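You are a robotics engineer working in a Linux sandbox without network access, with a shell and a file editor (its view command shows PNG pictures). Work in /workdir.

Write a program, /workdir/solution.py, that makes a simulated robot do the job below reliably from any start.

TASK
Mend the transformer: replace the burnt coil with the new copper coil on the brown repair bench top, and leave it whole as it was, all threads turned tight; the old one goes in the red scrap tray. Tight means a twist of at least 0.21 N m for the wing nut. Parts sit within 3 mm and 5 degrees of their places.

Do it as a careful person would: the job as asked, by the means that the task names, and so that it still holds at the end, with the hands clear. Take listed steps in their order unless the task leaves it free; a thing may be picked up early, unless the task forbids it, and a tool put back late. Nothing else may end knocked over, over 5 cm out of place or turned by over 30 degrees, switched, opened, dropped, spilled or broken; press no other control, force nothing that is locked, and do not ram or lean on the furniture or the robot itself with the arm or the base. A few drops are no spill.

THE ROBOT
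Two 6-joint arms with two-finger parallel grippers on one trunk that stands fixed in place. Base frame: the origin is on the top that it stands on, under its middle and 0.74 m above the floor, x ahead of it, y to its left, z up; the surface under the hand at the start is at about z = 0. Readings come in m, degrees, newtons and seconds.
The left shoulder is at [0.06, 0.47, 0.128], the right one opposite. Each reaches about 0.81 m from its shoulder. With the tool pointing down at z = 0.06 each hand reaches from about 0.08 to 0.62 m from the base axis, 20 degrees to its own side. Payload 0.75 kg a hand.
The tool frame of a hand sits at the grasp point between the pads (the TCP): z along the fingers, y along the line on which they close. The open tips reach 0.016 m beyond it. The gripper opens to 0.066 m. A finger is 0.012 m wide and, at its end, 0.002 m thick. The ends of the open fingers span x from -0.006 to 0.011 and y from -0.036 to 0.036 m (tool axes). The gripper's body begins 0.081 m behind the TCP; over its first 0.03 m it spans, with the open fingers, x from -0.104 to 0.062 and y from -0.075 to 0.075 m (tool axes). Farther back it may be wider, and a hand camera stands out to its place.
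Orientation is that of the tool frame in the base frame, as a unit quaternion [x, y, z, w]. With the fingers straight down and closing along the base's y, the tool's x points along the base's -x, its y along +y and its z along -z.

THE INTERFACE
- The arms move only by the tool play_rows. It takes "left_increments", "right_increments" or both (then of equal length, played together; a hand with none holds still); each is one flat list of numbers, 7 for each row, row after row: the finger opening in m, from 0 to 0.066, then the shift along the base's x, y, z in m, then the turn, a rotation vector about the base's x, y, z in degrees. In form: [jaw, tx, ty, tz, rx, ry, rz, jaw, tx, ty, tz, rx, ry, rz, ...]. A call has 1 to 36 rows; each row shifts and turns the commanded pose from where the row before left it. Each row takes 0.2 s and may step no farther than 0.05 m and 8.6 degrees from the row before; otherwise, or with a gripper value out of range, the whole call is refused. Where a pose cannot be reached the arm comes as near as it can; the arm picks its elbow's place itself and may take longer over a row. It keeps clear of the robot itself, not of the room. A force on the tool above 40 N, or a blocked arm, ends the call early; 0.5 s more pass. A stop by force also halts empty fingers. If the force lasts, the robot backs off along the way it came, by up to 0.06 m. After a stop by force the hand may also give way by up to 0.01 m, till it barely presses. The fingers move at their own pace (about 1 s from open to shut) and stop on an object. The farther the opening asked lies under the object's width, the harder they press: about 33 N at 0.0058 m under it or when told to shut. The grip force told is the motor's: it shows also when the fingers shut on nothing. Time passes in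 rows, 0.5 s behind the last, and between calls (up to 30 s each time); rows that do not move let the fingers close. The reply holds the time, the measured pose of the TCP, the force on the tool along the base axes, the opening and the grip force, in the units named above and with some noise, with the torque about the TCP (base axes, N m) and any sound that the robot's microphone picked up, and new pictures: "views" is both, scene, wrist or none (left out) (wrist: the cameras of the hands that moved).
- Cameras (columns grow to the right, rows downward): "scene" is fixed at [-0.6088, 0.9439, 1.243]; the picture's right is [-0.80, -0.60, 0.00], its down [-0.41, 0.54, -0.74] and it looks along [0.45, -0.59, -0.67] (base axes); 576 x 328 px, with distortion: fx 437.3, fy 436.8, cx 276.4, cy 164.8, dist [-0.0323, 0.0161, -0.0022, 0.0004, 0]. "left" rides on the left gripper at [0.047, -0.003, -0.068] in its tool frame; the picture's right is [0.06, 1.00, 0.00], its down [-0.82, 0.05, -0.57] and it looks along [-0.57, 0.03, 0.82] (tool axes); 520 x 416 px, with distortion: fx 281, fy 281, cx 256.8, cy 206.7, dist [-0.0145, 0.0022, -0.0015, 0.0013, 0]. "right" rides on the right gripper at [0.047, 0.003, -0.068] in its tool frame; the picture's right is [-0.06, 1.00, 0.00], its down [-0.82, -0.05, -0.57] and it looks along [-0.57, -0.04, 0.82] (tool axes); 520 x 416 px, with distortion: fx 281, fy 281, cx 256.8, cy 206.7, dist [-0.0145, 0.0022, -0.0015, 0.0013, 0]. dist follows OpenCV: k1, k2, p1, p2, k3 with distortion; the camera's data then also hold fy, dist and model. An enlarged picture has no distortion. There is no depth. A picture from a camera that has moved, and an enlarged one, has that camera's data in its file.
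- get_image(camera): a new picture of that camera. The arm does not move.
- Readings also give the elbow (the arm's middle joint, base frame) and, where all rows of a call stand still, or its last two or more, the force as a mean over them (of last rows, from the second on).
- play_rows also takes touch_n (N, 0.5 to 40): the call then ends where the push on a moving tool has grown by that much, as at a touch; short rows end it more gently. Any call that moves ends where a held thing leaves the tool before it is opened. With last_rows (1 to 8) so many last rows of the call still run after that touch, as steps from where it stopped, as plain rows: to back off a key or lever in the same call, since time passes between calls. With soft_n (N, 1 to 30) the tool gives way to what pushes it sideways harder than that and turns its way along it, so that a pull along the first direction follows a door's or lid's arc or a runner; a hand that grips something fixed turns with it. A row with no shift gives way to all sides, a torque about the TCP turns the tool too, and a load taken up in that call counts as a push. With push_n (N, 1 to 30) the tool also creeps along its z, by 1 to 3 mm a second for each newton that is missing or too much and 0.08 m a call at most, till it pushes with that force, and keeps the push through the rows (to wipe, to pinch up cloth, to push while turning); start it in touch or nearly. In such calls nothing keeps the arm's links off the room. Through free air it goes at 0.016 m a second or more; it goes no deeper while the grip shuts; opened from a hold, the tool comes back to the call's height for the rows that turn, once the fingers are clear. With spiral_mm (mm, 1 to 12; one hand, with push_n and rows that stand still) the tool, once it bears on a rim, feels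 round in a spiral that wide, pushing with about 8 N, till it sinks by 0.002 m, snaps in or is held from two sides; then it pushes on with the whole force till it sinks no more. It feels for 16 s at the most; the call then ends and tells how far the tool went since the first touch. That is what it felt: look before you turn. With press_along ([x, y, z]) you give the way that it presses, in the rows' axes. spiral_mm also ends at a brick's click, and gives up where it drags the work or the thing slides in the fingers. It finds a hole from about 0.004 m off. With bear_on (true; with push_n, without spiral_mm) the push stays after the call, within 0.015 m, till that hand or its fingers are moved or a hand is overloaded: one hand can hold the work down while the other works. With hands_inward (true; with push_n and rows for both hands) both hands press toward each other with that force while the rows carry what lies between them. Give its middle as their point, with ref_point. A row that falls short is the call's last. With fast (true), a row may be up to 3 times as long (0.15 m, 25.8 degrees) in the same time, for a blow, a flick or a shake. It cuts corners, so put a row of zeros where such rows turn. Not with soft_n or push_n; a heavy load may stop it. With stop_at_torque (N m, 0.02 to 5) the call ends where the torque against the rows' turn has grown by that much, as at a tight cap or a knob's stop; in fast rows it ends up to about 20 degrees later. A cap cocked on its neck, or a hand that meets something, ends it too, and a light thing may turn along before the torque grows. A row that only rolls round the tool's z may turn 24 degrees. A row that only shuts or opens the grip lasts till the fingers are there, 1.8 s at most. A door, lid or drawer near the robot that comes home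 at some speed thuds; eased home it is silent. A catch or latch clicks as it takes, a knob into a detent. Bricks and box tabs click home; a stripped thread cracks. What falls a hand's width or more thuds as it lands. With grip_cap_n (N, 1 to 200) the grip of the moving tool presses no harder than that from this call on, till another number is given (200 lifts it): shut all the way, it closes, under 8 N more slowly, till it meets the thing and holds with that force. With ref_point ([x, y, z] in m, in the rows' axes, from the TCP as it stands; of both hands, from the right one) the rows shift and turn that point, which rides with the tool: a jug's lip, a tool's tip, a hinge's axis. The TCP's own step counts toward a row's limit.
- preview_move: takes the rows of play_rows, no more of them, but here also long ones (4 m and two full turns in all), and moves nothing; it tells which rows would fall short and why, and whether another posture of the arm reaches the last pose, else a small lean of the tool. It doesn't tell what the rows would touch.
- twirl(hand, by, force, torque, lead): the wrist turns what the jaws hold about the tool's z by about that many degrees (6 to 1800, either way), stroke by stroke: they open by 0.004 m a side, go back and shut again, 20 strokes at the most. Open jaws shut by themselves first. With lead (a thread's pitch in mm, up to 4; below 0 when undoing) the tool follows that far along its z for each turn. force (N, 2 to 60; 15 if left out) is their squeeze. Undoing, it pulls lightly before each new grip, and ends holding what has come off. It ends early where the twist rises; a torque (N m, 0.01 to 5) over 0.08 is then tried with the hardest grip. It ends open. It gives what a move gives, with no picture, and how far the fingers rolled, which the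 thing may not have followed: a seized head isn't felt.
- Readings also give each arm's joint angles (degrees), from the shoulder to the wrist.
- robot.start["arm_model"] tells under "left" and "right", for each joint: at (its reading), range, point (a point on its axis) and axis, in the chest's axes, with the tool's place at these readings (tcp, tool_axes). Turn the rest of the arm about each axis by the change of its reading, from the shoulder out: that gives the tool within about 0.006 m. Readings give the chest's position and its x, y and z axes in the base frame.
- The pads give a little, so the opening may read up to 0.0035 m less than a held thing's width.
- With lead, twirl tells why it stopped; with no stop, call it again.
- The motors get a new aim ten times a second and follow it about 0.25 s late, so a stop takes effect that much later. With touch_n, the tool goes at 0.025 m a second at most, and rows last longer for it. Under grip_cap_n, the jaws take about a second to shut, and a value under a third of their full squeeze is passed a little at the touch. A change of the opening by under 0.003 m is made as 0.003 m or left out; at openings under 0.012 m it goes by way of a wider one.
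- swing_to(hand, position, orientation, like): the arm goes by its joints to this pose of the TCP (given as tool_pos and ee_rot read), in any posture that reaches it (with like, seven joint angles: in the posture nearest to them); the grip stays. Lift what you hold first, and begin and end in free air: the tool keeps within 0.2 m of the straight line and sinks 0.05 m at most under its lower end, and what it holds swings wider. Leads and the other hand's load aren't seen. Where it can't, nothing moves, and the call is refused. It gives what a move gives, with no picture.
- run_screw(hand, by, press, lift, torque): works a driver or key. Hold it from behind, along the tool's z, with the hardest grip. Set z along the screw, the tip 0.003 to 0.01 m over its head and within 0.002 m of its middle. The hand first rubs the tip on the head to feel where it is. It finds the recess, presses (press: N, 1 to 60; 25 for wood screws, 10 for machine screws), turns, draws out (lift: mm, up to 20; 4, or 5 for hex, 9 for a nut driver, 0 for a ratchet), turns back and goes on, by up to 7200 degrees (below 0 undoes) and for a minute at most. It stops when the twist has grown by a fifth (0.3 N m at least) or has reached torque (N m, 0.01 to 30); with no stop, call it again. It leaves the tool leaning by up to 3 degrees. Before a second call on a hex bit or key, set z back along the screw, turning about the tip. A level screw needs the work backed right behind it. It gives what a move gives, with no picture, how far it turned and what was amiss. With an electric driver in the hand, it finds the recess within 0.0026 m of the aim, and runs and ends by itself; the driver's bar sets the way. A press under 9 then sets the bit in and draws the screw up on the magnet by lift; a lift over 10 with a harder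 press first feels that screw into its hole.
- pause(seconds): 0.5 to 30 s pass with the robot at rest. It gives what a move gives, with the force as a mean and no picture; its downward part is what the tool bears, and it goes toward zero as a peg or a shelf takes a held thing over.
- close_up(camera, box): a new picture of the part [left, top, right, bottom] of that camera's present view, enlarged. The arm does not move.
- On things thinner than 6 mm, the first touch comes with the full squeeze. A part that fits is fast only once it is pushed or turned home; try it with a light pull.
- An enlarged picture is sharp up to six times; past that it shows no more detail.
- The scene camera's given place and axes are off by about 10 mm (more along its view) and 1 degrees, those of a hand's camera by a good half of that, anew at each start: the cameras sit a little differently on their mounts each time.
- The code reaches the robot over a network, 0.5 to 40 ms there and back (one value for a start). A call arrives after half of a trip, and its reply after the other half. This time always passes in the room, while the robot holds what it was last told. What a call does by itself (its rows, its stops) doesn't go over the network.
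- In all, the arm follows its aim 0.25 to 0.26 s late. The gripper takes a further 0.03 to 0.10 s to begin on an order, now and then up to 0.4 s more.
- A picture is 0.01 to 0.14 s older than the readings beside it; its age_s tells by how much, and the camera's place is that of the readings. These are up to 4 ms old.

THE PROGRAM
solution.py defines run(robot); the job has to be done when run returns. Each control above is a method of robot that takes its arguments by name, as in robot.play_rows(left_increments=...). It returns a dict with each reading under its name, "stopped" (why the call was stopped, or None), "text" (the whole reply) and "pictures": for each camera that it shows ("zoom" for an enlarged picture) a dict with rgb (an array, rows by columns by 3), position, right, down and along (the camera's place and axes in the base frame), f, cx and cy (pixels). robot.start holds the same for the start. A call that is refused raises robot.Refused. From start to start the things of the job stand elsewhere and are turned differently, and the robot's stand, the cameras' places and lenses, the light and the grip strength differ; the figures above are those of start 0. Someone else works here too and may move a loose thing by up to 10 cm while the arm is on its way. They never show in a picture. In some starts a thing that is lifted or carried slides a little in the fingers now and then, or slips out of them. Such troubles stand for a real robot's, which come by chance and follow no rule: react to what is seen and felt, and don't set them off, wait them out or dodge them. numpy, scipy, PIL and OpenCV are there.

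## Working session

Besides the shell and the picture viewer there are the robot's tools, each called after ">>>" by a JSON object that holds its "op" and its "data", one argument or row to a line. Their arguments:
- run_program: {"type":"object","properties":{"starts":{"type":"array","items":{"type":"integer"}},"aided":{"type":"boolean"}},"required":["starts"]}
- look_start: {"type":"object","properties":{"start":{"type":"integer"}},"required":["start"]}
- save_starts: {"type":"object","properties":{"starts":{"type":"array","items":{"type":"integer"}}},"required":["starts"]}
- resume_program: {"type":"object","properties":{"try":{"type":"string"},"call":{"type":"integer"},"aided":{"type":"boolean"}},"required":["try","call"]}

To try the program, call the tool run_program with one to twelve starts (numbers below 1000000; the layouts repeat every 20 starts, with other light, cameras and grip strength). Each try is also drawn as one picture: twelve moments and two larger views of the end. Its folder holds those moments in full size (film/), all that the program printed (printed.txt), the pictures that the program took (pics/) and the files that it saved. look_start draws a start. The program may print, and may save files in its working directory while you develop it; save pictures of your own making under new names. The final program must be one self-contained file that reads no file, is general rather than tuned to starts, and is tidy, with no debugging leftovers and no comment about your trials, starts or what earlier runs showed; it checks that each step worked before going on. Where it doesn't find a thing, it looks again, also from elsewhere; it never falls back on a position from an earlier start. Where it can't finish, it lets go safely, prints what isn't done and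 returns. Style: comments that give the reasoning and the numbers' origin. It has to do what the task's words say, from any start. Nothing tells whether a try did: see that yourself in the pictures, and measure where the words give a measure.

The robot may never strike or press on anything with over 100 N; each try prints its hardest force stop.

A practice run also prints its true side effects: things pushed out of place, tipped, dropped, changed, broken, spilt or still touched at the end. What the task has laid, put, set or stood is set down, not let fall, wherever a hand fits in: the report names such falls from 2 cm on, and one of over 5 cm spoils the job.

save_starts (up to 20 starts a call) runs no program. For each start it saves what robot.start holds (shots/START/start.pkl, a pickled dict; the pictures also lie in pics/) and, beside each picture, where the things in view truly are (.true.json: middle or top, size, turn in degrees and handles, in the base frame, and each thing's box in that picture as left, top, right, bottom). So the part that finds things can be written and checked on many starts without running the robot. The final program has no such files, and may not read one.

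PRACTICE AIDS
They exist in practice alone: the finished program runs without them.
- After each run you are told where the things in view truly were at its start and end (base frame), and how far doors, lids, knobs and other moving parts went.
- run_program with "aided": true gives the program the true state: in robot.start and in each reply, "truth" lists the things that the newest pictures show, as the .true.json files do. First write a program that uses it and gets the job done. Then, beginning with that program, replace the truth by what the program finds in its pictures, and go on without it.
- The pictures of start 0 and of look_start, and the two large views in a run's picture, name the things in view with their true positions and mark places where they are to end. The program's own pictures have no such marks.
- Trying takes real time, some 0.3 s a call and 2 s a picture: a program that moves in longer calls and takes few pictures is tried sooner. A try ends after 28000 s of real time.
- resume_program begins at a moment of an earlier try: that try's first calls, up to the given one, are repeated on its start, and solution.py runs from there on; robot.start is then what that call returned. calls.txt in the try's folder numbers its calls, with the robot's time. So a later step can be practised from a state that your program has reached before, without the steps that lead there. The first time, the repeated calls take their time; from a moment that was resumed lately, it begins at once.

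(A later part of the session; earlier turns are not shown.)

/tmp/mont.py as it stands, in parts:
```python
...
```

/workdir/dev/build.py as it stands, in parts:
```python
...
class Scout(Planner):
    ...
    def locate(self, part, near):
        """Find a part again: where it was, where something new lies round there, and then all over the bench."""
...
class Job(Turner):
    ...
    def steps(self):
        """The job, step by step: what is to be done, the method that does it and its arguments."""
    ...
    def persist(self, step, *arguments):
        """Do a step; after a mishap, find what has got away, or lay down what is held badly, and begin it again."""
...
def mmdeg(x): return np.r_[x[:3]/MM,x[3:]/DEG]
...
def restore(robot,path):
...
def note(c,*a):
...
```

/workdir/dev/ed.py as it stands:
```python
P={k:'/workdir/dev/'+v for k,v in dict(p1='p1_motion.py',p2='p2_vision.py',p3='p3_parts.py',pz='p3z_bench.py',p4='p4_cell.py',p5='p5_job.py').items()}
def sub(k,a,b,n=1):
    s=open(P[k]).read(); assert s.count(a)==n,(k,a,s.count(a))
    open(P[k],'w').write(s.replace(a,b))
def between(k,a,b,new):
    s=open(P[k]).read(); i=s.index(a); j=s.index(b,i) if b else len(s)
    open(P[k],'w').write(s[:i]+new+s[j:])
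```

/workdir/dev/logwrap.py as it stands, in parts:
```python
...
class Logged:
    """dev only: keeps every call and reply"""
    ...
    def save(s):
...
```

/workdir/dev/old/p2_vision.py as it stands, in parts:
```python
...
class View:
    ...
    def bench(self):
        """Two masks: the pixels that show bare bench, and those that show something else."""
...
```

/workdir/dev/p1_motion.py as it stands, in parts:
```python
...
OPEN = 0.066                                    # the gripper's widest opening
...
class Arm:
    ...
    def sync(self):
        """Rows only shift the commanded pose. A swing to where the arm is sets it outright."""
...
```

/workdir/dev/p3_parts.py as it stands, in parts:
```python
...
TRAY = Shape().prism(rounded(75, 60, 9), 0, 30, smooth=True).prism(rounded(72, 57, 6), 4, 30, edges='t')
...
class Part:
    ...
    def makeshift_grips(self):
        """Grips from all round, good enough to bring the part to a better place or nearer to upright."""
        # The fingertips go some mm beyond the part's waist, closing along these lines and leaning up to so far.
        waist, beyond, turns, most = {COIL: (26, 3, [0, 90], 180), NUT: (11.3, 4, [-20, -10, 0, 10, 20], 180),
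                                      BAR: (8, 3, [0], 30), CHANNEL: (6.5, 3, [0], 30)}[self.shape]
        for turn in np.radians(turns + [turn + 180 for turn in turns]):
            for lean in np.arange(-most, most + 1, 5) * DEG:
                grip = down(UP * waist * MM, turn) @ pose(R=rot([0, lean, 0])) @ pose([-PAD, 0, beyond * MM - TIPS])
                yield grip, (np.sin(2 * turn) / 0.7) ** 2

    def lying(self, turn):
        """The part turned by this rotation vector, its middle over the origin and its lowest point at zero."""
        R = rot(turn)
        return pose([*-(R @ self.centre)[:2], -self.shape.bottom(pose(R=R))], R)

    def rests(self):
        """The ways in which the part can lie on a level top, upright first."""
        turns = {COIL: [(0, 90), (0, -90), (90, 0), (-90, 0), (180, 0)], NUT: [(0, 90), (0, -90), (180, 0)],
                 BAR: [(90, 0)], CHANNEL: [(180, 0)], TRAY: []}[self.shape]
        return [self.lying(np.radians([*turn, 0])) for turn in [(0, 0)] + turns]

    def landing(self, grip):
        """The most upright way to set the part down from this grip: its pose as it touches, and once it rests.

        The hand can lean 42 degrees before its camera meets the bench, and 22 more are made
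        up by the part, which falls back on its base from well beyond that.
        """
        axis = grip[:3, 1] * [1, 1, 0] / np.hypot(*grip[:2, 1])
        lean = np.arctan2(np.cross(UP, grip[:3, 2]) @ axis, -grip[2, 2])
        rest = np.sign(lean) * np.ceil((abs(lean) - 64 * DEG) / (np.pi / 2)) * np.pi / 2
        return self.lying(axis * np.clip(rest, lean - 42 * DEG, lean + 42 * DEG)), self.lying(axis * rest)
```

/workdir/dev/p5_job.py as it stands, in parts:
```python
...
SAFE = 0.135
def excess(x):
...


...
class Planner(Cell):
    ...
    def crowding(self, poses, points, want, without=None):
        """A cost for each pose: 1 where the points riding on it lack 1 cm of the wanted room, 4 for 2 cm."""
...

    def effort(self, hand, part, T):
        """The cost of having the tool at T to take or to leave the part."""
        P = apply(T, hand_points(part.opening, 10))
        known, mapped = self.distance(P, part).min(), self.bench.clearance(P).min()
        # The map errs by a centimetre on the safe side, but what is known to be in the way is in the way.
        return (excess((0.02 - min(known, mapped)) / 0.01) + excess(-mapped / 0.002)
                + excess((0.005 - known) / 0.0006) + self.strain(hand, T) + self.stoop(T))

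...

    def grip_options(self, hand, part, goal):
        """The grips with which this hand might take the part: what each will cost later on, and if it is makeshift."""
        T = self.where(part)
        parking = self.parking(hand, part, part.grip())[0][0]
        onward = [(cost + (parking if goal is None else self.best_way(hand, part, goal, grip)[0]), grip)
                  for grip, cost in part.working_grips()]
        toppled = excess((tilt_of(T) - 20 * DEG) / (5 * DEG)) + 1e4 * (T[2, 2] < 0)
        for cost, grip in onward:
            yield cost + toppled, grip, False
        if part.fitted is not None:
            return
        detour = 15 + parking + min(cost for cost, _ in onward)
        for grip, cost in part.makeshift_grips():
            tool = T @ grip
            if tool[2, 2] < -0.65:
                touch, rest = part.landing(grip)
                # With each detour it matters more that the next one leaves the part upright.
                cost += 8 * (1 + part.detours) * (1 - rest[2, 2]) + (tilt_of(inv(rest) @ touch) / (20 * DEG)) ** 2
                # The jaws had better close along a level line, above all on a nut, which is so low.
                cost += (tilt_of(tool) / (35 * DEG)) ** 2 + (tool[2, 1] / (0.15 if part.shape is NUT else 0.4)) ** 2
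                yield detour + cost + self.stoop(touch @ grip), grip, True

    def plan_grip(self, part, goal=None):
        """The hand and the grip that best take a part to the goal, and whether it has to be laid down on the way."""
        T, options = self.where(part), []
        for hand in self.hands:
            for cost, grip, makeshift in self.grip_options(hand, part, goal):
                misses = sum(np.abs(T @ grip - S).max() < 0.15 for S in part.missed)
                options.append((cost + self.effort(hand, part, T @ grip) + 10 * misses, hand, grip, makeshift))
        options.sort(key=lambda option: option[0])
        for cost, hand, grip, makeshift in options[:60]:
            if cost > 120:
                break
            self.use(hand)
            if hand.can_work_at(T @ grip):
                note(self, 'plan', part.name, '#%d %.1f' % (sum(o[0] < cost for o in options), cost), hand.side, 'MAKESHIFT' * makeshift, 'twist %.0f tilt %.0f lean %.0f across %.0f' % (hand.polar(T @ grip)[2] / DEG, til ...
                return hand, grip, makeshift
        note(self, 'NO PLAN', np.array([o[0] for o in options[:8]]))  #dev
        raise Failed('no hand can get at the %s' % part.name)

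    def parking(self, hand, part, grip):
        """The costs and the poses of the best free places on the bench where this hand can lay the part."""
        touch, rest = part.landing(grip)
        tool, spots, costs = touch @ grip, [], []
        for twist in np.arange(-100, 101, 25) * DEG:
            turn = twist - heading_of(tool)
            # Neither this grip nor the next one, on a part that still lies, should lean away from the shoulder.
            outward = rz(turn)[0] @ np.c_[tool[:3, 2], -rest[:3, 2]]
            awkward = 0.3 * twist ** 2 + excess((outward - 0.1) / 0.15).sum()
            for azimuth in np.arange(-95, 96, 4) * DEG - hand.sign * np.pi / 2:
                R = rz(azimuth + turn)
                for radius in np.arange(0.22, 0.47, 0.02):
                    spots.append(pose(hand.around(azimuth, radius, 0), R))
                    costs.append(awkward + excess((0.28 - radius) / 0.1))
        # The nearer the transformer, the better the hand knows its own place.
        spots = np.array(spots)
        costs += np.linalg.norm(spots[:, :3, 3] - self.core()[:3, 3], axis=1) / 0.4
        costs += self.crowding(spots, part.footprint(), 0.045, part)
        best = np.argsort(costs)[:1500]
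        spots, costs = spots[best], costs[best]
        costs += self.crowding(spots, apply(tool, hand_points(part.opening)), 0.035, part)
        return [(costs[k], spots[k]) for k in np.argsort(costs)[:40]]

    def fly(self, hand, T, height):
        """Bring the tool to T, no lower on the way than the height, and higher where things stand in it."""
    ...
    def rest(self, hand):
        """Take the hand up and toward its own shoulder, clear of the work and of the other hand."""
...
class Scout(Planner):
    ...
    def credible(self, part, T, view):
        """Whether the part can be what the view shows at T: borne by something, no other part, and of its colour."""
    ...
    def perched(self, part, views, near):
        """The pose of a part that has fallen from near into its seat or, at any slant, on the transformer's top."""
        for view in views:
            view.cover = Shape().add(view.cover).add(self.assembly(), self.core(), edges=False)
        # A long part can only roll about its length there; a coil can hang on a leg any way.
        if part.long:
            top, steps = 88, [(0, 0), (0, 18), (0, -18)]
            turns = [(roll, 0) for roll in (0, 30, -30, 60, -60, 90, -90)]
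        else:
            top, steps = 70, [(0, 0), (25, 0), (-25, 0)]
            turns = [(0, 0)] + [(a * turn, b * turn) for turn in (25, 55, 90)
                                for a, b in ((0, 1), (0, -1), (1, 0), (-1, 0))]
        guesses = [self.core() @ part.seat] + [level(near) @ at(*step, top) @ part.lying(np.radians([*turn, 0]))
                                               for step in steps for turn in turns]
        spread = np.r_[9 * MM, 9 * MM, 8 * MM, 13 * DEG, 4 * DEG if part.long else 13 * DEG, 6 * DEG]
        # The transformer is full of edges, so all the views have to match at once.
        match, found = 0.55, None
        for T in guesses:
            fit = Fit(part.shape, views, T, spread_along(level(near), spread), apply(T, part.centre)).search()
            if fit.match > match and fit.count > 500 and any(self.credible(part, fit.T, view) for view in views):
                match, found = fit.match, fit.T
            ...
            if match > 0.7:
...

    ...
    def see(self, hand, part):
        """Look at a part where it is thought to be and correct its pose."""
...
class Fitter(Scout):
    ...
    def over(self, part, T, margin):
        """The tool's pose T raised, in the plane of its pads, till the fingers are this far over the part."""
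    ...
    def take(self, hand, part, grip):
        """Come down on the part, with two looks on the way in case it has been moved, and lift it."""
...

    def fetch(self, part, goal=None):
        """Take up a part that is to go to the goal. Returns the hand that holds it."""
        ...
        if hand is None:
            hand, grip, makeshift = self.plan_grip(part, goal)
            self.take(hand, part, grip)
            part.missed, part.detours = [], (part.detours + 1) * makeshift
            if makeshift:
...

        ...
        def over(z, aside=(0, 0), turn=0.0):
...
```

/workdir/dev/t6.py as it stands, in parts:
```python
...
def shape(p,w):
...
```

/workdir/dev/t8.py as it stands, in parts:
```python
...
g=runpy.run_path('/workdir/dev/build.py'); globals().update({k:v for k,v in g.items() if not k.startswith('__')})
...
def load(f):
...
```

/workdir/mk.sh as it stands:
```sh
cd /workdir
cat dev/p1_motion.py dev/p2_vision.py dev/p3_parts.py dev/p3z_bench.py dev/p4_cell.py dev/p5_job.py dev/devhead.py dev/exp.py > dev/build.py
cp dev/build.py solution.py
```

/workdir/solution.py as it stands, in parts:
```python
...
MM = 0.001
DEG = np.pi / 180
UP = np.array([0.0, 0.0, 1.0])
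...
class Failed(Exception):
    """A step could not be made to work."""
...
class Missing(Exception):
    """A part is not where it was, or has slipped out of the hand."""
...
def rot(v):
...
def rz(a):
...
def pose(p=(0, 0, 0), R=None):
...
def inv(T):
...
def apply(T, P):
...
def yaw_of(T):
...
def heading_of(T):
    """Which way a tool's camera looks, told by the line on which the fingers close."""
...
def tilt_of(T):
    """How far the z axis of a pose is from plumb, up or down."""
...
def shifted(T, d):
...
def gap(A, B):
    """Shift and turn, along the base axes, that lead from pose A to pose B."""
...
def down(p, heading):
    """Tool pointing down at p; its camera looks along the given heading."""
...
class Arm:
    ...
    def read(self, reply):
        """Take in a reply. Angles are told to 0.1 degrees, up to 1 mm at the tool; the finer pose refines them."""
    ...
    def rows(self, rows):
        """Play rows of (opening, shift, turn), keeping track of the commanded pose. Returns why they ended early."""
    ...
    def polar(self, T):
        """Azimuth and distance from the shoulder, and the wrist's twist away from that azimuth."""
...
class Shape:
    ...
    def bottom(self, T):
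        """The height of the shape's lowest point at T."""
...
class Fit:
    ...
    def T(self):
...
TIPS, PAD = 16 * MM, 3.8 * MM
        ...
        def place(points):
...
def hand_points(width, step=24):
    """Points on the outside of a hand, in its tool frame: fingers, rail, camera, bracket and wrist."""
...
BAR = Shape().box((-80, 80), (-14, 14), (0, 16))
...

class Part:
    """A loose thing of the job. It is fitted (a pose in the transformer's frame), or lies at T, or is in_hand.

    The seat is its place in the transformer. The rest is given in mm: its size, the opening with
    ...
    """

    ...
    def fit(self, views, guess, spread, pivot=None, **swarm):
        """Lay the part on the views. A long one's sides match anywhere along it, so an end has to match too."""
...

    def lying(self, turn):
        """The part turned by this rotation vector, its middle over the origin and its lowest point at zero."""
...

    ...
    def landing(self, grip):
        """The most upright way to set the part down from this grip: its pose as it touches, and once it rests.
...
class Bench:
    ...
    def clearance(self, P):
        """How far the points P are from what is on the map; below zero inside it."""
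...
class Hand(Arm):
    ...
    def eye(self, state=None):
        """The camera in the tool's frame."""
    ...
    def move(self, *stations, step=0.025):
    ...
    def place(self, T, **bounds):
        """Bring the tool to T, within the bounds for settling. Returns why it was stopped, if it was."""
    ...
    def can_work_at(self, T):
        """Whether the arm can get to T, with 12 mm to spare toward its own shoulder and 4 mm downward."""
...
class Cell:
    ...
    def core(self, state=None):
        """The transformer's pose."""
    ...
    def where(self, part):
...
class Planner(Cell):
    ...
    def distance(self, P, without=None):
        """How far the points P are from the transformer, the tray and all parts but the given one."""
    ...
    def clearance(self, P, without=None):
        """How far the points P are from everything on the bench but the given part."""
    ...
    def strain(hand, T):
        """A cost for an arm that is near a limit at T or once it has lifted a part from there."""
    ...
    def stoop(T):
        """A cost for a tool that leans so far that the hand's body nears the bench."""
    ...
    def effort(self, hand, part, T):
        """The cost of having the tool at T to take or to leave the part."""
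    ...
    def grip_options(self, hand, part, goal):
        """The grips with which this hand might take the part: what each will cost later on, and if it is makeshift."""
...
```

```bash
cd /workdir; grep -a " plan burnt\|parking burnt" runs/056_start1/notes.txt | tail -12 | cut -c1-150; cat > dev/u1.py <<'E'
import sys; sys.path.insert(0,'/workdir/dev')
from t8 import *
class Dummy(Logged):
    def __init__(s): pass
def ck(path):
    u=g['_U'](gzip.open(path,'rb')); u.robot=Dummy(); return u.load()
def T_of(x): return pose(np.array(x[:3])*MM,rot(np.array(x[3:])*DEG))
def table(c,part,T,goal,n=6):
    part.fitted=None; part.T=T; rows=[]
    for h in c.hands:
        for cost,grip,mk in c.grip_options(h,part,goal):
            S=T@grip; P=apply(S,hand_points(part.opening,10))
            rows.append((cost+c.effort(h,part,S),cost,h.side,mk,tilt_of(S)/DEG,part.landing(grip)[1][2,2],c.distance(P,part).min()/MM,c.bench.clearance(P).min()/MM,c.strain(h,S),c.stoop(S)))
    rows.sort()
    for r in rows[:n]+[r for r in rows if r[5]>.9][:3]: print('%.0f (%.0f) %s mk%d tilt %.0f upright %.0f known %.1f map %.1f strain %.1f stoop %.1f'%r)
if __name__=='__main__':
    c=ck('runs/056_start1/ck_05.pkl')
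    for x in ([-96.,155.87,24.53,60.12,-82.27,-81.94],):
        table(c,c.burnt,T_of(x),shifted(c.tray.T,UP*.03),3)
    print('14'); c=ck('runs/056_start14/ck_05.pkl'); table(c,c.burnt,T_of([186.92,13.97,26.,-66.87,72.79,55.43]),shifted(c.tray.T,UP*.03),3)
    print('17'); c=ck('runs/056_start17/ck_08.pkl'); table(c,c.channel,c.channel.T,c.core()@c.channel.seat,3); print(mmdeg(gap(np.eye(4),inv(c.core())@c.channel.T)))
E
python3 dev/u1.py; grep -a "see burnt" runs/056_start1/notes.txt | tail -4 | cut -c1-120; grep -n "^def channel_shape" -A9 solution.py; grep -n "Part(" solution.py | cut -c1-150;  grep -n "    def dip" -A26 solution.py; grep -n "    def move" -A26 solution.py
```

```text
[621 934] parking burnt coil #0 [-100.8   320.06    0.     -0.     -0.   -126.82]
[639 960] plan burnt coil #0 57.5 left MAKESHIFT twist 99 tilt 1 lean 90 across 90 others [22626.6, 23305.6, 57.5, 261.5]
[655 976] parking burnt coil #0 [-100.8   320.06    0.     -0.     -0.   -126.48]
[673 1002] plan burnt coil #0 65.5 left MAKESHIFT twist 99 tilt 1 lean 90 across 90 others [22622.4, 23298.4, 65.5, 268.7]
[687 1016] parking burnt coil #0 [-100.8   320.06    0.     -0.     -0.   -127.02]
[706 1043] plan burnt coil #0 73.5 left MAKESHIFT twist 98 tilt 1 lean 90 across 90 others [22616.1, 23295.2, 73.5, 276.5]
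[720 1057] parking burnt coil #0 [-100.8   320.06    0.     -0.     -0.   -127.1 ]
[738 1083] plan burnt coil #0 81.5 left MAKESHIFT twist 98 tilt 1 lean 90 across 90 others [22610.1, 23291.7, 81.5, 284.6]
[751 1095] parking burnt coil #0 [-100.8   320.06    0.     -0.     -0.   -126.77]
[769 1121] plan burnt coil #0 89.5 left MAKESHIFT twist 99 tilt 1 lean 90 across 90 others [22618.5, 23300.8, 89.5, 294.2]
[782 1133] parking burnt coil #0 [-100.8   320.06    0.     -0.     -0.   -126.63]
[801 1160] plan burnt coil #0 97.5 left MAKESHIFT twist 98 tilt 1 lean 90 across 90 others [22614.7, 23301.1, 97.5, 300.6]
24 (24) left mk1 tilt 10 upright 0 known 90.0 map 20.6 strain 0.4 stoop 0.0
24 (24) left mk1 tilt 15 upright 0 known 79.0 map 27.4 strain 0.4 stoop 0.0
25 (24) left mk1 tilt 20 upright 0 known 67.6 map 34.5 strain 0.4 stoop 0.0
445 (17) left mk1 tilt 30 upright 1 known 111.9 map -39.6 strain 0.4 stoop 0.0
597 (17) left mk1 tilt 35 upright 1 known 112.0 map -46.3 strain 0.5 stoop 0.0
664 (132) right mk1 tilt 30 upright 1 known 111.9 map -39.6 strain 105.0 stoop 0.0
14
213 (18) left mk1 tilt 49 upright 1 known -2.1 map 97.8 strain 27.3 stoop 23.3
241 (17) left mk1 tilt 34 upright 1 known -3.6 map 87.7 strain 11.3 stoop 0.0
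243 (17) left mk1 tilt 44 upright 1 known -3.5 map 92.0 strain 18.6 stoop 0.0
213 (18) left mk1 tilt 49 upright 1 known -2.1 map 97.8 strain 27.3 stoop 23.3
241 (17) left mk1 tilt 34 upright 1 known -3.6 map 87.7 strain 11.3 stoop 0.0
243 (17) left mk1 tilt 44 upright 1 known -3.5 map 92.0 strain 18.6 stoop 0.0
17
1525 (17) right mk1 tilt 31 upright 1 known -17.9 map 66.2 strain 34.1 stoop 0.0
1555 (22) left mk1 tilt 31 upright 1 known -17.9 map 66.2 strain 59.7 stoop 0.0
1599 (17) right mk1 tilt 31 upright 1 known -18.7 map 63.1 strain 5.5 stoop 0.0
1525 (17) right mk1 tilt 31 upright 1 known -17.9 map 66.2 strain 34.1 stoop 0.0
1555 (22) left mk1 tilt 31 upright 1 known -17.9 map 66.2 strain 59.7 stoop 0.0
1599 (17) right mk1 tilt 31 upright 1 known -18.7 map 63.1 strain 5.5 stoop 0.0
[ 40.76 -71.89  -7.84  -1.89   0.65   3.2 ]
[776 1127]    see burnt coil 0.78 n1509 (1) [-0.01 -0.08  0.17 -0.01  0.03  0.04]
[800 1160]    see burnt coil 0.78 n1478 (1) [ 0.17 -0.27  0.98 -2.89  1.6  -0.31]
[805 1164]    see burnt coil 0.81 n1321 (1) [ 0.07 -0.07  0.13 -0.07  0.01 -0.03]
[808 1166]    see burnt coil 0.79 n1503 (1) [-0.24 -0.23 -0.18  0.01  0.03  0.08]
801:def channel_shape():
802-    """A web, with two flanges that reach down beside the bar."""
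803-    s = Shape().box((-100, 100), (-17.5, 17.5), (8, 11), edges='ts')
804-    for y in ((15, 17.5), (-17.5, -15)):
805-        s.box((-100, 100), y, (0, 8), edges='bs')
806-    return s
807-
808-
809-def stud_shape():
810-    s = Shape().round(5, 4.5, SLEEVE_TOP).round(3, SLEEVE_TOP, STUD_TOP - 1.5, edges='s')
1228:        self.nuts = [Part(name + ' wing nut', NUT, at(x, 0, NUT_Z, np.pi / 2), (13, 33, 17),
1231:        self.channel = Part('clamp channel', CHANNEL, at(0, 0, CHANNEL_Z), (200, 35, 11),
1233:        self.bar = Part('laminated bar', BAR, at(0, 0, BAR_Z), (160, 28, 16),
1235:        *self.coils, self.new = (Part('coil', COIL, at(x, 0, COIL_Z), (46, 52, 52),
1238:        self.tray = Part('scrap tray', TRAY, None, (150, 120, 30))
294:    def dip(self, depth, rows=1):
295-        """Down (or up) by the shoulder alone, so that the other joints keep their aim. Returns how far it went.
296-
297-        The force reading is lost in friction, but the joints are soft: where the tool meets
298-        something, it presses with a few newtons and the way it went falls short.
299-        """
300-        start = self.T[2, 3]
301-        turn = np.eye(6)[1] * -depth / self.chain(self.q)[1][2, 1]
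302-        self.track([self.q + turn * (k + 1) / rows for k in range(rows)])
303-        return start - self.T[2, 3]
304-
305-    def relax(self):
306-        """Stop pressing, so that the hand does not jump when it lets go."""
307-        return self.aim([self.led(self.q, 0)])
308-
309-    def settle(self, T, tol, tol_z=1.5 * MM, tilt=1 * DEG, yaw=1 * DEG, point=(0, 0, 0)):
310-        """Nudge the joints until a point on the tool is, within these bounds, where the reading T has it."""
311-        w = 1 / np.r_[tol, tol, tol_z, tilt, tilt, yaw]
312-        goal = T @ pose(point)
313-        for _ in range(16):
314-            now, J = self.chain(self.q)
315-            e = gap(now @ pose(point), goal) * w
316-            if np.hypot(*e[:2]) < 1 and np.abs(e[2:]).max() < 1:
317-                break
318-            if apart(now, T) > 0.02:
319-                self.sync()
320-                return SHORT
1067:    def move(self, *stations, step=0.025):
1068-        return self.go(*[self.reading_for(T) for T in stations], step=step)
1069-
1070-    def place(self, T, **bounds):
1071-        """Bring the tool to T, within the bounds for settling. Returns why it was stopped, if it was."""
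1072-        d = gap(self.tool(), T)
1073-        far = np.linalg.norm(d[:3]) > 4 * MM or np.linalg.norm(d[3:]) > 2 * DEG
1074-        return (far and self.move(T, step=0.012)) or self.settle(self.reading_for(T), **bounds)
1075-
1076-    def route(self, T, height, round_about=False):
1077-        """Stations from here up to the given height, round the shoulder, and down to T."""
1078-        start = self.tool()
1079-        (a0, r0, t0), (a1, r1, t1) = self.polar(start), self.polar(T)
1080-        z0, z1 = max(start[2, 3], height), max(T[2, 3], height)
1081-        # High up, the wrist has some 20 degrees of lean left; more is taken up on the way down.
1082-        leans = [rotvec(inv(down(0, heading_of(S))) @ S) for S in (start, T)]
1083-        l0, l1 = (lean / max(1, np.linalg.norm(lean) / (20 * DEG)) for lean in leans)
1084-
1085-        def station(s, radius, lowest):
1086-            azimuth = a0 + s * wrap(a1 - a0)
1087-            S = down(self.around(azimuth, radius, z0 + s * (z1 - z0)), azimuth + t0 + s * (t1 - t0))
1088-            S = S @ pose(R=rot(l0 + s * (l1 - l0)))
1089-            while self.stretch(S) > self.REACH and S[2, 3] > lowest + 5 * MM:
1090-                S = shifted(S, -5 * MM * UP)
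1091-            return S
1092-
1093-        # The mast is 0.47 m from the shoulder: a wide swing keeps to an arc that leaves room for hand and load.
```

```bash
cd /workdir; cat > /tmp/e1.py <<'E'
from ed import *
# A: weigh the evidence
sub('p5', '''        # The transformer is full of edges, so all the views have to match at once.
        match, found = 0.55, None
''', '''        # The transformer is full of edges, so all the views have to match at once. A pose that hides half of the
        # part in it matches more easily, so what counts is by how many standard errors chance (0.4) is beaten.
        best, found = 0.0, None
''')
import re
s=open('p5_job.py').read()
i=s.index('        best, found = 0.0, None'); print(s[i:i+900])
i=s.index('    def plan_grip'); print(s[i:s.index('    def parking')])
E
cd dev; PYTHONPATH=. python3 /tmp/e1.py | cut -c1-260; cd ..; grep -a -h "perched" runs/*/notes.txt | awk '{print $4,$5}' | sort -u | awk '{n=substr($2,2); printf "%s/%s:%.1f ", $1,n,($1-0.4)*sqrt(n)}' | cut -c1-1500; echo; grep -n "^def outside" -A6 solution.py;  grep -n "    def grip(self, width" -A8 solution.py; grep -n "    def above_core" -A6 solution.py
```

```text
        best, found = 0.0, None
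        for T in guesses:
            fit = Fit(part.shape, views, T, spread_along(level(near), spread), apply(T, part.centre)).search()
            if fit.match > match and fit.count > 500 and any(self.credible(part, fit.T, view) for view in views):
                match, found = fit.match, fit.T
                note(self, '   perched %.2f n%d' % (fit.match, fit.count), mmdeg(gap(np.eye(4), inv(self.core()) @ fit.T)))  #dev
            if match > 0.7:
                break
        return found

    def search(self, part, near):
        """Look round the pose near for the part, lying any way up on the transformer or on the bench."""
        on_core = part is not self.tray and self.above_core(near[:3, 3], 0.08)
        # Only a nut is small enough to lie flat anywhere on the transformer.
        heights = [0.0, part.seat[2, 3]] if on_core and part.shape is 
    def plan_grip(self, part, goal=None):
        """The hand and the grip that best take a part to the goal, and whether it has to be laid down on the way."""
        T, options = self.where(part), []
        for hand in self.hands:
            for cost, grip, makeshift in self.grip_options(hand, part, goal):
                misses = sum(np.abs(T @ grip - S).max() < 0.15 for S in part.missed)
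                options.append((cost + self.effort(hand, part, T @ grip) + 10 * misses, hand, grip, makeshift))
        options.sort(key=lambda option: option[0])
        for cost, hand, grip, makeshift in options[:60]:
            if cost > 120:
                break
            self.use(hand)
            if hand.can_work_at(T @ grip):
                note(self, 'plan', part.name, '#%d %.1f' % (sum(o[0] < cost for o in options), cost), hand.side, 'MAKESHIFT' * makeshift, 'twist %.0f tilt %.0f lean %.0f across %.0f' % (hand.polar(T @ grip)[2] / DEG, tilt_of(T @ grip) / DEG, np.arccos(-grip[2,
                return hand, grip, makeshift
        note(self, 'NO PLAN', np.array([o[0] for o in options[:8]]))  #dev
        raise Failed('no hand can get at the %s' % part.name)


0.66/1346:9.5 0.66/1347:9.5 0.66/1730:10.8 0.66/1731:10.8 0.66/1732:10.8 0.67/1114:9.0 0.67/1115:9.0 0.67/1116:9.0 0.68/1210:9.7 0.69/1104:9.6 0.70/595:7.3 0.71/1167:10.6 0.72/1054:10.4 0.72/860:9.4 0.73/1155:11.2 0.73/1158:11.2 0.73/1200:11.4 0.75/1034:11.3 0.76/1106:12.0 0.76/908:10.8 0.78/1478:14.6 0.78/912:11.5 0.78/990:12.0 0.79/1119:13.0 0.80/1023:12.8 0.81/919:12.4 0.82/1001:13.3 0.82/926:12.8 0.83/1000:13.6 

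1336:def outside(P, T, size):
1337-    """How far the points P lie outside a box that stands on the pose T."""
1338-    out = np.abs(apply(inv(T), P) - UP * size[2] / 2) - size / 2
1339-    return np.linalg.norm(np.maximum(out, 0), axis=-1) + np.minimum(out.max(-1), 0)
1340-
1341-
1342-class Planner(Cell):
1118:    def grip(self, width):
1119-        return self.rows([np.r_[width, np.zeros(6)]] * 2)
1120-
1121-    def hold(self, part):
1122-        self.held, self.weight = part, part.weight if part else 0.0
1123-
1124-    def check_grip(self, back=0.0):
1125-        """The jaws are sent 9 mm under a part's width, so if they get there, or press no more, it is gone."""
1126-        if self.width < self.jaw + 2 * MM or self.squeeze < 8:
1255:    def above_core(self, point, margin=0.0):
1256-        return bool(np.all(np.abs(apply(inv(self.core()), point)[:2]) < np.array([0.1, 0.028]) + margin))
1257-
1258-    def assembly(self, without=None):
1259-        """The transformer as it now is. Only what has never been moved is exact enough to steer by."""
1260-        s = Shape().add(CORE)
1261-        if self.bar.fitted is None:
```

```bash
cd /workdir; cat > /tmp/e1.py <<'E'
from ed import *
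sub('p5', '''            if fit.match > match and fit.count > 500 and any(self.credible(part, fit.T, view) for view in views):
                match, found = fit.match, fit.T
''', '''            score = (fit.match - 0.4) * np.sqrt(fit.count) * (fit.match > 0.55 and fit.count > 500)
            if score > best and any(self.credible(part, fit.T, view) for view in views):
                best, found = score, fit.T
''')
sub('p5', '''            if match > 0.7:
                break
        return found
''', '''            if best > 10:
                break
        return found
''')
sub('p5', '''part in it matches more easily, so what counts is by how many standard errors chance (0.4) is beaten.''',
 '''part in it matches more easily, so the lead over chance (0.4) counts with the root of the points seen.''')
# B: room for the next grip
sub('p5', '''        costs += self.crowding(spots, apply(tool, hand_points(part.opening)), 0.035, part)
''', '''        # The hand needs room as it is now, and as it will lean over the top of a part that still lies.
        leaning = pose(tool[:3, 3], rot(np.cross(UP, rest[:3, 2]) * 35 * DEG) @ down(0, heading_of(tool))[:3, :3])
        P = np.vstack([apply(T, hand_points(part.opening)) for T in (tool, leaning)])
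        costs += self.crowding(spots, P, 0.035, part)
''')
# C: pushing
sub('p5', '''    def effort(self, hand, part, T):
        """The cost of having the tool at T to take or to leave the part."""
        P = apply(T, hand_points(part.opening, 10))
''', '''    def effort(self, hand, part, T, opening=None):
        """The cost of having the tool at T to take, leave or push the part."""
        P = apply(T, hand_points(opening or part.opening, 10))
''')
sub('p5', '''    def grip_options(self, hand, part, goal):
        """The grips with which this hand might take the part: what each will cost later on, and if it is makeshift."""
        T = self.where(part)
''', '''    def grip_options(self, hand, part, T, goal):
        """The grips with which this hand might take the part from T: their later costs, and if they are makeshift."""
''')
sub('p5', '''    def plan_grip(self, part, goal=None):
        """The hand and the grip that best take a part to the goal, and whether it has to be laid down on the way."""
        T, options = self.where(part), []
        for hand in self.hands:
            for cost, grip, makeshift in self.grip_options(hand, part, goal):
                misses = sum(np.abs(T @ grip - S).max() < 0.15 for S in part.missed)
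                options.append((cost + self.effort(hand, part, T @ grip) + 10 * misses, hand, grip, makeshift))
        options.sort(key=lambda option: option[0])
        for cost, hand, grip, makeshift in options[:60]:
            if cost > 120:
                break
''', '''    def grips(self, part, T, goal):
        """The ways to take the part from T, best first: cost, hand, grip, and if it has to be laid down on the way."""
        options = [(cost + self.effort(hand, part, T @ grip) + part.misses(T @ grip), hand, grip, makeshift)
                   for hand in self.hands for cost, grip, makeshift in self.grip_options(hand, part, T, goal)]
        return sorted(options, key=lambda option: option[0])

    def pushes(self, part, goal):
        """The ways to slide a part on the bench to where it can be taken, best first: cost, hand, tool, new place."""
        options, T = [], self.where(part)
        for way, tools, ends in part.pushes():
            starts = [(self.effort(hand, part, T @ tool, PUSHING) + part.misses(T @ tool), hand, tool)
                      for hand in self.hands for tool in tools]
            starts = [start for start in starts if start[0] < DEAREST]
            for length, end in ends if starts else []:
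                # On its way the part may stay as near to things as it is, but it must not push them.
                room = [self.clearance(apply(shifted(T, way * s), part.corners), part).min()
                        for s in np.arange(0, length + MM, 0.01)]
                later = (excess((min(room[0], 0.01) - min(room)) / 0.001) + length / 0.02
                         + self.grips(part, end, goal)[0][0] / 2)
                options += [(cost + later + self.effort(hand, part, shifted(T @ tool, way * length), PUSHING),
                             hand, tool, way * length) for cost, hand, tool in starts]
        return sorted(options, key=lambda option: option[0])

    def choose(self, part, options):
        """The first of these ways, less its cost, that is cheap enough and that the arm can reach."""
        for cost, hand, grip, more in options[:60]:
            if cost > DEAREST:
                break
''')
s=open('p5_job.py').read()
a=s.index("            if hand.can_work_at(T @ grip):\n                note(self, 'plan'"); b=s.index('    def parking')
s=s[:a]+'''            if hand.can_work_at(self.where(part) @ grip):
                note(self, 'plan', part.name, '#%d %.1f' % (sum(o[0] < cost for o in options), cost), hand.side, more, 'twist %.0f tilt %.0f lean %.0f' % (hand.polar(self.where(part) @ grip)[2] / DEG, tilt_of(self.where(part) @ grip) / DEG, np.arccos(-grip[2, 2]) / DEG))  #dev
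                return hand, grip, more
        note(self, 'NO PLAN', np.array([o[0] for o in options[:8]]))  #dev
        return None

'''+s[b:]
open('p5_job.py','w').write(s)
sub('p5', '''            hand, grip, makeshift = self.plan_grip(part, goal)
            self.take(hand, part, grip)
''', '''            plan = self.choose(part, self.grips(part, self.where(part), goal))
            if plan is None:
                self.free(part, goal)
                raise Missing(part)
            hand, grip, makeshift = plan
            self.take(hand, part, grip)
''')
sub('p5', '''    def fetch(self, part, goal=None):''', '''    def free(self, part, goal):
        """Push a part with the fingertips out of a place on the bench that is too tight for a grip."""
        plan = part.shape.bottom(self.where(part)) < 0.015 and self.choose(part, self.pushes(part, goal))
        if not plan:
            raise Failed('no hand can get at the %s' % part.name)
        hand, tool, stroke = plan
        hand.jaw = PUSHING
        self.fly(hand, self.over(part, part.T @ tool, 0.025), SAFE + 0.03)
        self.see(hand, part)
        # If the part stays where it is, another way is tried next time.
        part.missed.append(part.T @ tool)
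        if not hand.place(part.T @ tool, tol=2 * MM, tol_z=1.3 * MM, tilt=2 * DEG, yaw=2 * DEG):
            start = hand.tool()
            hand.move(shifted(start, stroke), step=0.005)
            note(self, 'pushed', mmdeg(gap(start, hand.tool())), hand.force)  #dev
            part.T = shifted(part.T, hand.tool()[:3, 3] - start[:3, 3])
            hand.move(shifted(hand.tool(), -stroke / np.linalg.norm(stroke) * 8 * MM), step=0.005)
        hand.move(self.over(part, hand.tool(), 0.015), step=0.008)

    def fetch(self, part, goal=None):''')
sub('p5', '''class Planner(Cell):
    """Chooses hands, grips, places and ways that keep clear of everything."""
''', '''# A way to handle a part is given up from this cost on, which is that of a finger 2 mm deep in something known.
DEAREST = 120


class Planner(Cell):
    """Chooses hands, grips, places and ways that keep clear of everything."""
''')
sub('p3', '''    def lying(self, turn):''', '''    def misses(self, tool):
        """A cost for a pose of the tool that has been tried on this part in vain."""
        return 10 * sum(np.abs(tool - T).max() < 0.15 for T in self.missed)

    def pushes(self):
        """For each upright face: its inward normal, the tool's poses to push it, and strokes with where they lead."""
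        corners, points = apply(self.T, self.corners), hand_points(PUSHING, 10)
        middle, low, top = corners.mean(0), corners[:, 2].min(), corners[:, 2].max()
        for axis in np.r_[self.T[:3, :3].T, -self.T[:3, :3].T]:
            if abs(axis[2]) > 0.5:
                continue
            heading = np.arctan2(axis[1], axis[0])
            way = rz(heading)[:, 0]
            # Fingertips 6 mm up clear the base plate, and are low enough to slide a part without tipping it.
            height, ends = low + 6 * MM, [(s, shifted(self.T, way * s)) for s in (0.05, 0.08, 0.12)]
            if self.long and abs(axis @ self.T[:3, 2]) > 0.8:
                # A long part on its side is pushed at the top, so that it falls on the face beyond.
                flat = pose([*middle[:2] + way[:2] * 0.025, low], rz(yaw_of(self.T)))
                height, ends = top - 5 * MM, [(0.025, flat)] * int(self.shape is BAR or axis @ self.T[:3, 2] < 0)
            tools = []
            for turn, lean in [(turn, lean * DEG) for turn in (0, np.pi) for lean in range(-35, 36, 10)]:
                tool = down([*middle[:2], height], heading + turn) @ pose(R=rot([0, lean, 0])) @ pose([-PAD, 0, -TIPS])
                P = apply(tool, points)
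                front = (P[P[:, 2] < top + 5 * MM] @ way).max()
                # It has to be the fingers' ends that meet the part; they start 6 mm short of it.
                if front - middle @ way < 0.02:
                    tools.append(inv(self.T) @ shifted(tool, way * ((corners @ way).min() - 6 * MM - front)))
            yield way, tools, ends

    def lying(self, turn):''')
sub('p3', '''

class Part:''', '''# The opening for pushing a part: both fingertips meet even the narrow end of the bar.
PUSHING = 0.014


class Part:''')
E
cd dev; PYTHONPATH=. python3 /tmp/e1.py; cd ..; grep -n "plan_grip\|grip_options\|^PAD\|^TIPS" dev/p*.py | cut -c1-140
cat > dev/exp.py <<'E'

CASES={17:('runs/056_start17/ck_08.pkl','channel',None),14:('runs/056_start14/ck_05.pkl','burnt',[186.92,13.97,26.,-66.87,72.79,55.43]),6:('runs/056_start6/ck_07.pkl','bar',[109.84,170.63,13.34,-79.17,55.66,-59.49])}
E
sh mk.sh; cp dev/old/r052/solution.py solution.py; cat > dev/u2.py <<'E'
from u1 import *
import time
for k,(p,name,x) in CASES.items():
    c=ck(p); part=getattr(c,name); part.fitted=None
    if x: part.T=T_of(x)
    goal=shifted(c.tray.T,UP*.03) if name=='burnt' else c.core()@part.seat
    t=time.time(); o=c.pushes(part,goal); print(k,name,len(o),'%.1f s'%(time.time()-t))
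    for cost,h,tool,stroke in o[:4]:
        S=part.T@tool; print('  %.0f'%cost,h.side,'tilt %.0f twist %.0f'%(tilt_of(S)/DEG,h.polar(S)[2]/DEG),'tip',apply(S,[PAD,0,TIPS])/MM,'stroke',stroke/MM)
E
python3 dev/u2.py
```

```text
dev/p3_parts.py:15:TIPS, PAD = 16 * MM, 3.8 * MM
dev/p5_job.py:98:    def grip_options(self, hand, part, T, goal):
dev/p5_job.py:122:                   for hand in self.hands for cost, grip, makeshift in self.grip_options(hand, part, T, goal)]
17 channel 123 12.4 s
  73 right tilt 25 twist -71 tip [175.42 -80.41  -4.31] stroke [-49.91  -2.95  -0.  ]
  80 right tilt 35 twist -71 tip [177.3  -80.3   -4.31] stroke [-49.91  -2.95  -0.  ]
  88 left tilt 25 twist 82 tip [175.42 -80.41  -4.31] stroke [-49.91  -2.95  -0.  ]
  92 left tilt 35 twist 82 tip [177.3  -80.3   -4.31] stroke [-49.91  -2.95  -0.  ]
14 burnt 93 8.0 s
  309 left tilt 35 twist 149 tip [198.86  76.59   3.26] stroke [ -9.36 -49.12  -0.  ]
  339 left tilt 15 twist 68 tip [148.87  47.36   3.26] stroke [49.17 -9.05  0.  ]
  340 left tilt 35 twist 68 tip [154.08  46.4    3.26] stroke [49.17 -9.05  0.  ]
  342 left tilt 25 twist 67 tip [153.67  46.47   3.26] stroke [49.17 -9.05  0.  ]
6 bar 88 6.4 s
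  24 left tilt 35 twist -79 tip [ 99.69 167.68  27.28] stroke [24.    6.98  0.  ]
  25 left tilt 35 twist 100 tip [100.01 167.77  27.28] stroke [24.    6.98  0.  ]
  26 left tilt 25 twist -79 tip [ 99.26 167.55  27.28] stroke [24.    6.98  0.  ]
  45 left tilt 15 twist -80 tip [ 98.96 167.46  27.28] stroke [24.    6.98  0.  ]
```

```bash
cd /workdir; cat > /tmp/e1.py <<'E'
from ed import *
s=open('p3_parts.py').read()
a=s.index('    def pushes(self):'); b=s.index('    def lying(self, turn):')
s=s[:a]+'''    def pushes(self):
        """For each upright face of a loose part: the way into it, and the tool's poses that are ready to push it."""
        corners, points = apply(self.T, self.corners), hand_points(PUSHING, 10)
        # Fingertips 6 mm up clear the base plate, and are low enough to slide a part without tipping it.
        tip, top = np.r_[corners.mean(0)[:2], corners[:, 2].min() + 6 * MM], corners[:, 2].max()
        for axis in np.r_[self.T[:3, :3].T, -self.T[:3, :3].T]:
            if abs(axis[2]) > 0.5:
                continue
            heading = np.arctan2(axis[1], axis[0])
            way, tools = rz(heading)[:, 0], []
            for turn, lean in np.radians([(turn, lean) for turn in range(0, 360, 90) for lean in range(-35, 36, 10)]):
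                tool = down(tip, heading + turn) @ pose(R=rot([0, lean, 0])) @ pose([-PAD, 0, -TIPS])
                P = apply(tool, points)
                front = (P[P[:, 2] < top + 5 * MM] @ way).max()
                # It has to be the fingers that meet the part, not the hand's body; they start 6 mm short of it.
                if front - tip @ way < 0.035:
                    tools.append(inv(self.T) @ shifted(tool, way * ((corners @ way).min() - 6 * MM - front)))
            yield way, tools

'''+s[b:]
open('p3_parts.py','w').write(s)
sub('p3', '''                yield grip, (np.sin(2 * turn) / 0.7) ** 2
''', '''                yield grip, (np.sin(2 * turn) / 0.7) ** 2
        # A long part on its side is taken between its top and its underside.
        for roll in np.radians([90, -90]) if self.long else []:
            for turn in (0, np.pi):
                yield pose(self.centre, rot([roll, 0, 0])) @ down([0, 0, 0], turn) @ pose([-PAD, 0, -TIPS]), 0.0
''')
sub('p3', '''        axis = grip[:3, 1] * [1, 1, 0] / np.hypot(*grip[:2, 1])
''', '''        if abs(grip[2, 1]) > 0.7:
            # A long part that was taken on its side is tipped 35 degrees; from 30 on it falls flat.
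            return self.lying([-np.sign(grip[1, 2]) * 55 * DEG, 0, 0]), self.lying([0, 0, 0])
        axis = grip[:3, 1] * [1, 1, 0] / np.hypot(*grip[:2, 1])
''')
sub('p3', "CHANNEL: [(180, 0)], TRAY", "CHANNEL: [(90, 0), (180, 0)], TRAY")
sub('p5', "        for way, tools, ends in part.pushes():", "        for way, tools in part.pushes():")
sub('p5', "            for length, end in ends if starts else []:", "            for length in (0.05, 0.08, 0.12) if starts else []:")
sub('p5', "self.grips(part, end, goal)[0][0] / 2)", "self.grips(part, shifted(T, way * length), goal)[0][0] / 2)")
sub('p5', "best first: cost, hand, tool, new place.", "best first: cost, hand, tool, stroke.")
E
cd dev; PYTHONPATH=. python3 /tmp/e1.py; cd ..
cat > dev/exp.py <<'E'

CASES={17:('runs/056_start17/ck_08.pkl','channel',None),14:('runs/056_start14/ck_05.pkl','burnt',[186.92,13.97,26.,-66.87,72.79,55.43]),6:('runs/056_start6/ck_07.pkl','bar',[109.84,170.63,13.34,-79.17,55.66,-59.49]),8:('runs/056_start8/ck_03.pkl','channel',[158.84,-111.05,97.11,54.36,-53.07,-74.16])}
E
sh mk.sh; cp dev/old/r052/solution.py solution.py; cat >> dev/u2.py <<'E'
    table(c,part,part.T,goal,2) 
E
sed -i 's/c.grip_options(h,part,goal)/c.grip_options(h,part,T,goal)/; s/\[:3\]: print/[:0]: print/' dev/u1.py; python3 dev/u2.py; sed -n 1228,1238p solution.py | cut -c1-120; for s in 17 14 6 8 11; do tail -1 runs/056_start$s/calls.txt; done; cat dev/logwrap.py
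```

```text
17 channel 327 16.1 s
  11 right tilt 25 twist -79 tip [129.45  39.16  -4.31] stroke [   7.02 -119.79    0.  ]
  15 right tilt 15 twist -79 tip [129.69  35.17  -4.31] stroke [   7.02 -119.79    0.  ]
  18 left tilt 25 twist 85 tip [129.45  39.16  -4.31] stroke [   7.02 -119.79    0.  ]
  21 right tilt 25 twist -79 tip [129.45  39.16  -4.31] stroke [  4.68 -79.86   0.  ]
1525 (17) right mk1 tilt 31 upright 1 known -17.9 map 66.2 strain 34.1 stoop 0.0
1555 (22) left mk1 tilt 31 upright 1 known -17.9 map 66.2 strain 59.7 stoop 0.0
14 burnt 192 10.6 s
  17 left tilt 15 twist 66 tip [179.51 -24.91   3.26] stroke [ 9.36 49.12  0.  ]
  18 right tilt 15 twist -86 tip [179.51 -24.91   3.26] stroke [ 9.36 49.12  0.  ]
  19 left tilt 15 twist 66 tip [179.51 -24.91   3.26] stroke [14.98 78.58  0.  ]
  19 left tilt 5 twist 65 tip [179.51 -24.91   3.26] stroke [ 9.36 49.12  0.  ]
213 (18) left mk1 tilt 49 upright 1 known -2.1 map 97.8 strain 27.3 stoop 23.3
241 (17) left mk1 tilt 34 upright 1 known -3.6 map 87.7 strain 11.3 stoop 0.0
6 bar 159 7.1 s
  56 left tilt 15 twist 89 tip [151.1  182.64   0.14] stroke [-115.22  -33.52   -0.  ]
  62 left tilt 25 twist 87 tip [160.92 185.49   0.14] stroke [-115.22  -33.52   -0.  ]
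  66 left tilt 5 twist -90 tip [145.5  181.01   0.14] stroke [-115.22  -33.52   -0.  ]
  69 left tilt 15 twist 90 tip [136.08 178.26   0.14] stroke [-115.22  -33.52   -0.  ]
49 (25) left mk1 tilt 4 upright 1 known 2.3 map 86.7 strain 0.0 stoop 0.0
92 (25) right mk1 tilt 4 upright 1 known 4.0 map 89.8 strain 62.0 stoop 0.0
8 channel 393 11.3 s
  18 right tilt 15 twist -67 tip [ 196.26 -109.24   84.41] stroke [-79.91  -3.87  -0.  ]
  18 right tilt 25 twist -66 tip [ 202.57 -108.93   84.41] stroke [-79.91  -3.87  -0.  ]
  19 right tilt 5 twist -68 tip [ 186.74 -109.7    84.41] stroke [-79.91  -3.87  -0.  ]
  19 right tilt 5 twist 23 tip [ 195.68 -109.27   84.41] stroke [-79.91  -3.87  -0.  ]
28 (25) right mk1 tilt 20 upright 1 known 4.5 map 71.2 strain 0.0 stoop 0.0
47 (25) right mk1 tilt 20 upright 1 known 4.5 map 71.3 strain 18.3 stoop 0.0
        self.nuts = [Part(name + ' wing nut', NUT, at(x, 0, NUT_Z, np.pi / 2), (13, 33, 17),
                          opening=44, tips=4.5, entry=STUD_TOP, weight=0.1)
                     for name, x in (('right', STUD_X), ('left', -STUD_X))]
        self.channel = Part('clamp channel', CHANNEL, at(0, 0, CHANNEL_Z), (200, 35, 11),
                            opening=50, tips=3.5, entry=STUD_TOP - 8, weight=1.5)
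        self.bar = Part('laminated bar', BAR, at(0, 0, BAR_Z), (160, 28, 16),
                        opening=40, tips=5, entry=SLEEVE_TOP, weight=3.0)
        *self.coils, self.new = (Part('coil', COIL, at(x, 0, COIL_Z), (46, 52, 52),
                                      opening=66, tips=36, entry=LEG_TOP, weight=1.5) for x in (*LEGS_X, 0))
        self.new.name, self.new.fitted, self.burnt = 'new coil', None, None
        self.tray = Part('scrap tray', TRAY, None, (150, 120, 30))
614 886.6 s close_up
422 668.1 s get_image
556 799.0 s get_image
355 536.5 s get_image
345 515.9 s get_image
import time, pickle, numpy as np
class Logged:
    """dev only: keeps every call and reply"""
    def __init__(s, robot):
        s._r=robot; s.base=0; s.start=robot.start; s.Refused=robot.Refused; s.log=[('start',{},s._strip(robot.start))]
    def _strip(s,r):
        r=dict(r); r['pictures']={c:{k:v for k,v in p.items() if k!='rgb'} for c,p in r.get('pictures',{}).items()}
        return r
    def __getattr__(s,name):
        f=getattr(s._r,name)
        def call(**kw):
            t=time.time(); r=f(**kw); s.log.append((name,kw,dict(s._strip(r),wall=(t,time.time(),time.process_time())))); return r
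        return call
    def save(s):
        pickle.dump(s.log,open('log.pkl','wb'))
```

```bash
cd /workdir; grep -n "    def sync" -A8 dev/p1_motion.py; grep -n "    def read" -A16 dev/p1_motion.py | cut -c1-120; cat > dev/exp_fail.py <<'E'

CASES={886:('056_start17/ck_08.pkl','channel',None),668:('056_start14/ck_05.pkl','burnt',[186.92,13.97,26.,-66.87,72.79,55.43]),799:('056_start6/ck_07.pkl','bar',[109.84,170.63,13.34,-79.17,55.66,-59.49]),536:('056_start8/ck_03.pkl','channel',[145.03,-109.75,136.35,1.5,0.49,-90.96]),515:('056_start11/ck_03.pkl','channel',[163.04,-34.31,99.45,0.93,0.39,-90.65])}
def run(robot):
    import traceback
    robot=Logged(robot)
    path,name,x=CASES[min(CASES,key=lambda t:abs(t-robot.start['clock']))]
    c=restore(robot,'/workdir/runs/'+path); robot.base=0
    try:
        for h in c.hands:
            h.read(robot.start); h.jaw=OPEN; h.sync()
        part=getattr(c,name)
        if x:
            part.moved=True
            c.locate(part,pose(np.array(x[:3])*MM,rot(np.array(x[3:])*DEG)))
        first=c.step
        for k,step in enumerate(c.steps()):
            if k<first: continue
            c.persist(*step[1:]); c.step+=1
            if k==first+(first==4) : break
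        print('done',c.step)
    except Exception as e:
        print('step',c.step,repr(e)); note(c,traceback.format_exc())
    finally:
        robot.save()
E
cp dev/exp_fail.py dev/exp.py; sh mk.sh
```

```text
220:    def sync(self):
221-        """Rows only shift the commanded pose. A swing to where the arm is sets it outright."""
222-        T = self.led(self.q, 0)
223-        try:
224-            self.cell.call('swing_to', hand=self.side, position=T[:3, 3].tolist(),
225-                           orientation=Rot.from_matrix(T[:3, :3]).as_quat().tolist(),
226-                           like=np.insert(np.degrees(self.q), 2, 0).tolist())
227-        except self.cell.robot.Refused:
228-            T = self.T
187:    def read(self, reply):
188-        """Take in a reply. Angles are told to 0.1 degrees, up to 1 mm at the tool; the finer pose refines them."""
189-        s = self.side
190-        q = np.radians(reply[s + '_joint angles'])[self.JOINTS]
191-        told = pose(reply[s + '_tool_pos'], Rot.from_quat(reply[s + '_ee_rot']).as_matrix())
192-        T, J = self.chain(q)
193-        w = np.r_[[1 / (0.1 * MM)] * 3, [1 / (0.12 * DEG)] * 3]
194-        A = np.vstack([J * w[:, None], np.eye(6) / (0.1 * DEG)])
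195-        self.q = q + np.linalg.lstsq(A, np.r_[gap(T, told) * w, np.zeros(6)], rcond=None)[0]
196-        self.T = self.fk(self.q)
197-        self.force = np.array(reply.get(s + '_mean force', reply[s + '_wrist_force']))  #dev
198-        self.torque = np.array(reply[s + '_torque'])
199-        self.width = reply[s + '_grip_width']
200-        self.squeeze = reply[s + '_gripper_force']
201-
202-    def rows(self, rows):
203-        """Play rows of (opening, shift, turn), keeping track of the commanded pose. Returns why they ended early.""
```

>>> {"op": "resume_program", "data": {
  "try": "056_start14",
  "call": 422,
  "aided": true
}}

```text
start 14: the program ran to its end; ended at 843 s after 94 calls; force stops 0; side effects: none; picture: runs/057_start14/film.png
truly, at the start (base frame, m): copper coil middle [0.255, 0.015, 0.056], turned -90.0 degrees; copper coil middle [0.195, -0.374, 0.03], turned -38.0 degrees; copper coil middle [0.255, -0.095, 0.056], turned -90.0 degrees; clamp channel middle [0.255, -0.04, 0.093], turned -90.0 degrees; wing nut middle [0.255, 0.046, 0.107], turned -90.0 degrees; wing nut middle [0.255, -0.126, 0.107], turned -90.0 degrees; burnt coil middle [0.255, -0.04, 0.056], turned -90.0 degrees; red scrap tray top [0.285, 0.235, 0.004], turned -90.0 degrees; leaflet middle [0.454, -0.175, 0.133], turned -90.0 degrees; transformer core middle [0.255, -0.04, 0.057], turned -90.0 degrees; red scrap tray middle [0.285, 0.235, 0.015], turned -90.0 degrees; yellow wound tooth middle [-0.015, -0.3, 0.034], turned -84.0 degrees
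truly, at the end (base frame, m): copper coil middle [0.255, 0.015, 0.056], turned -90.0 degrees; copper coil middle [0.195, -0.374, 0.03], turned -38.0 degrees; copper coil middle [0.255, -0.095, 0.056], turned -90.0 degrees; laminated bar middle [0.189, -0.137, 0.01], turned -96.0 degrees; clamp channel middle [0.21, -0.254, 0.006], turned -150.0 degrees; wing nut middle [0.142, 0.124, 0.009], turned -166.0 degrees; wing nut middle [0.106, -0.121, 0.009], turned -7.0 degrees; burnt coil middle [0.287, 0.238, 0.034], turned -47.0 degrees; red scrap tray top [0.285, 0.235, 0.004], turned -90.0 degrees; red scrap tray middle [0.285, 0.235, 0.015], turned -90.0 degrees; yellow wound tooth middle [-0.015, -0.3, 0.034], turned -84.0 degrees; transformer core middle [0.255, -0.04, 0.057], turned -90.0 degrees; leaflet middle [0.454, -0.175, 0.133], turned -90.0 degrees
done 7
```

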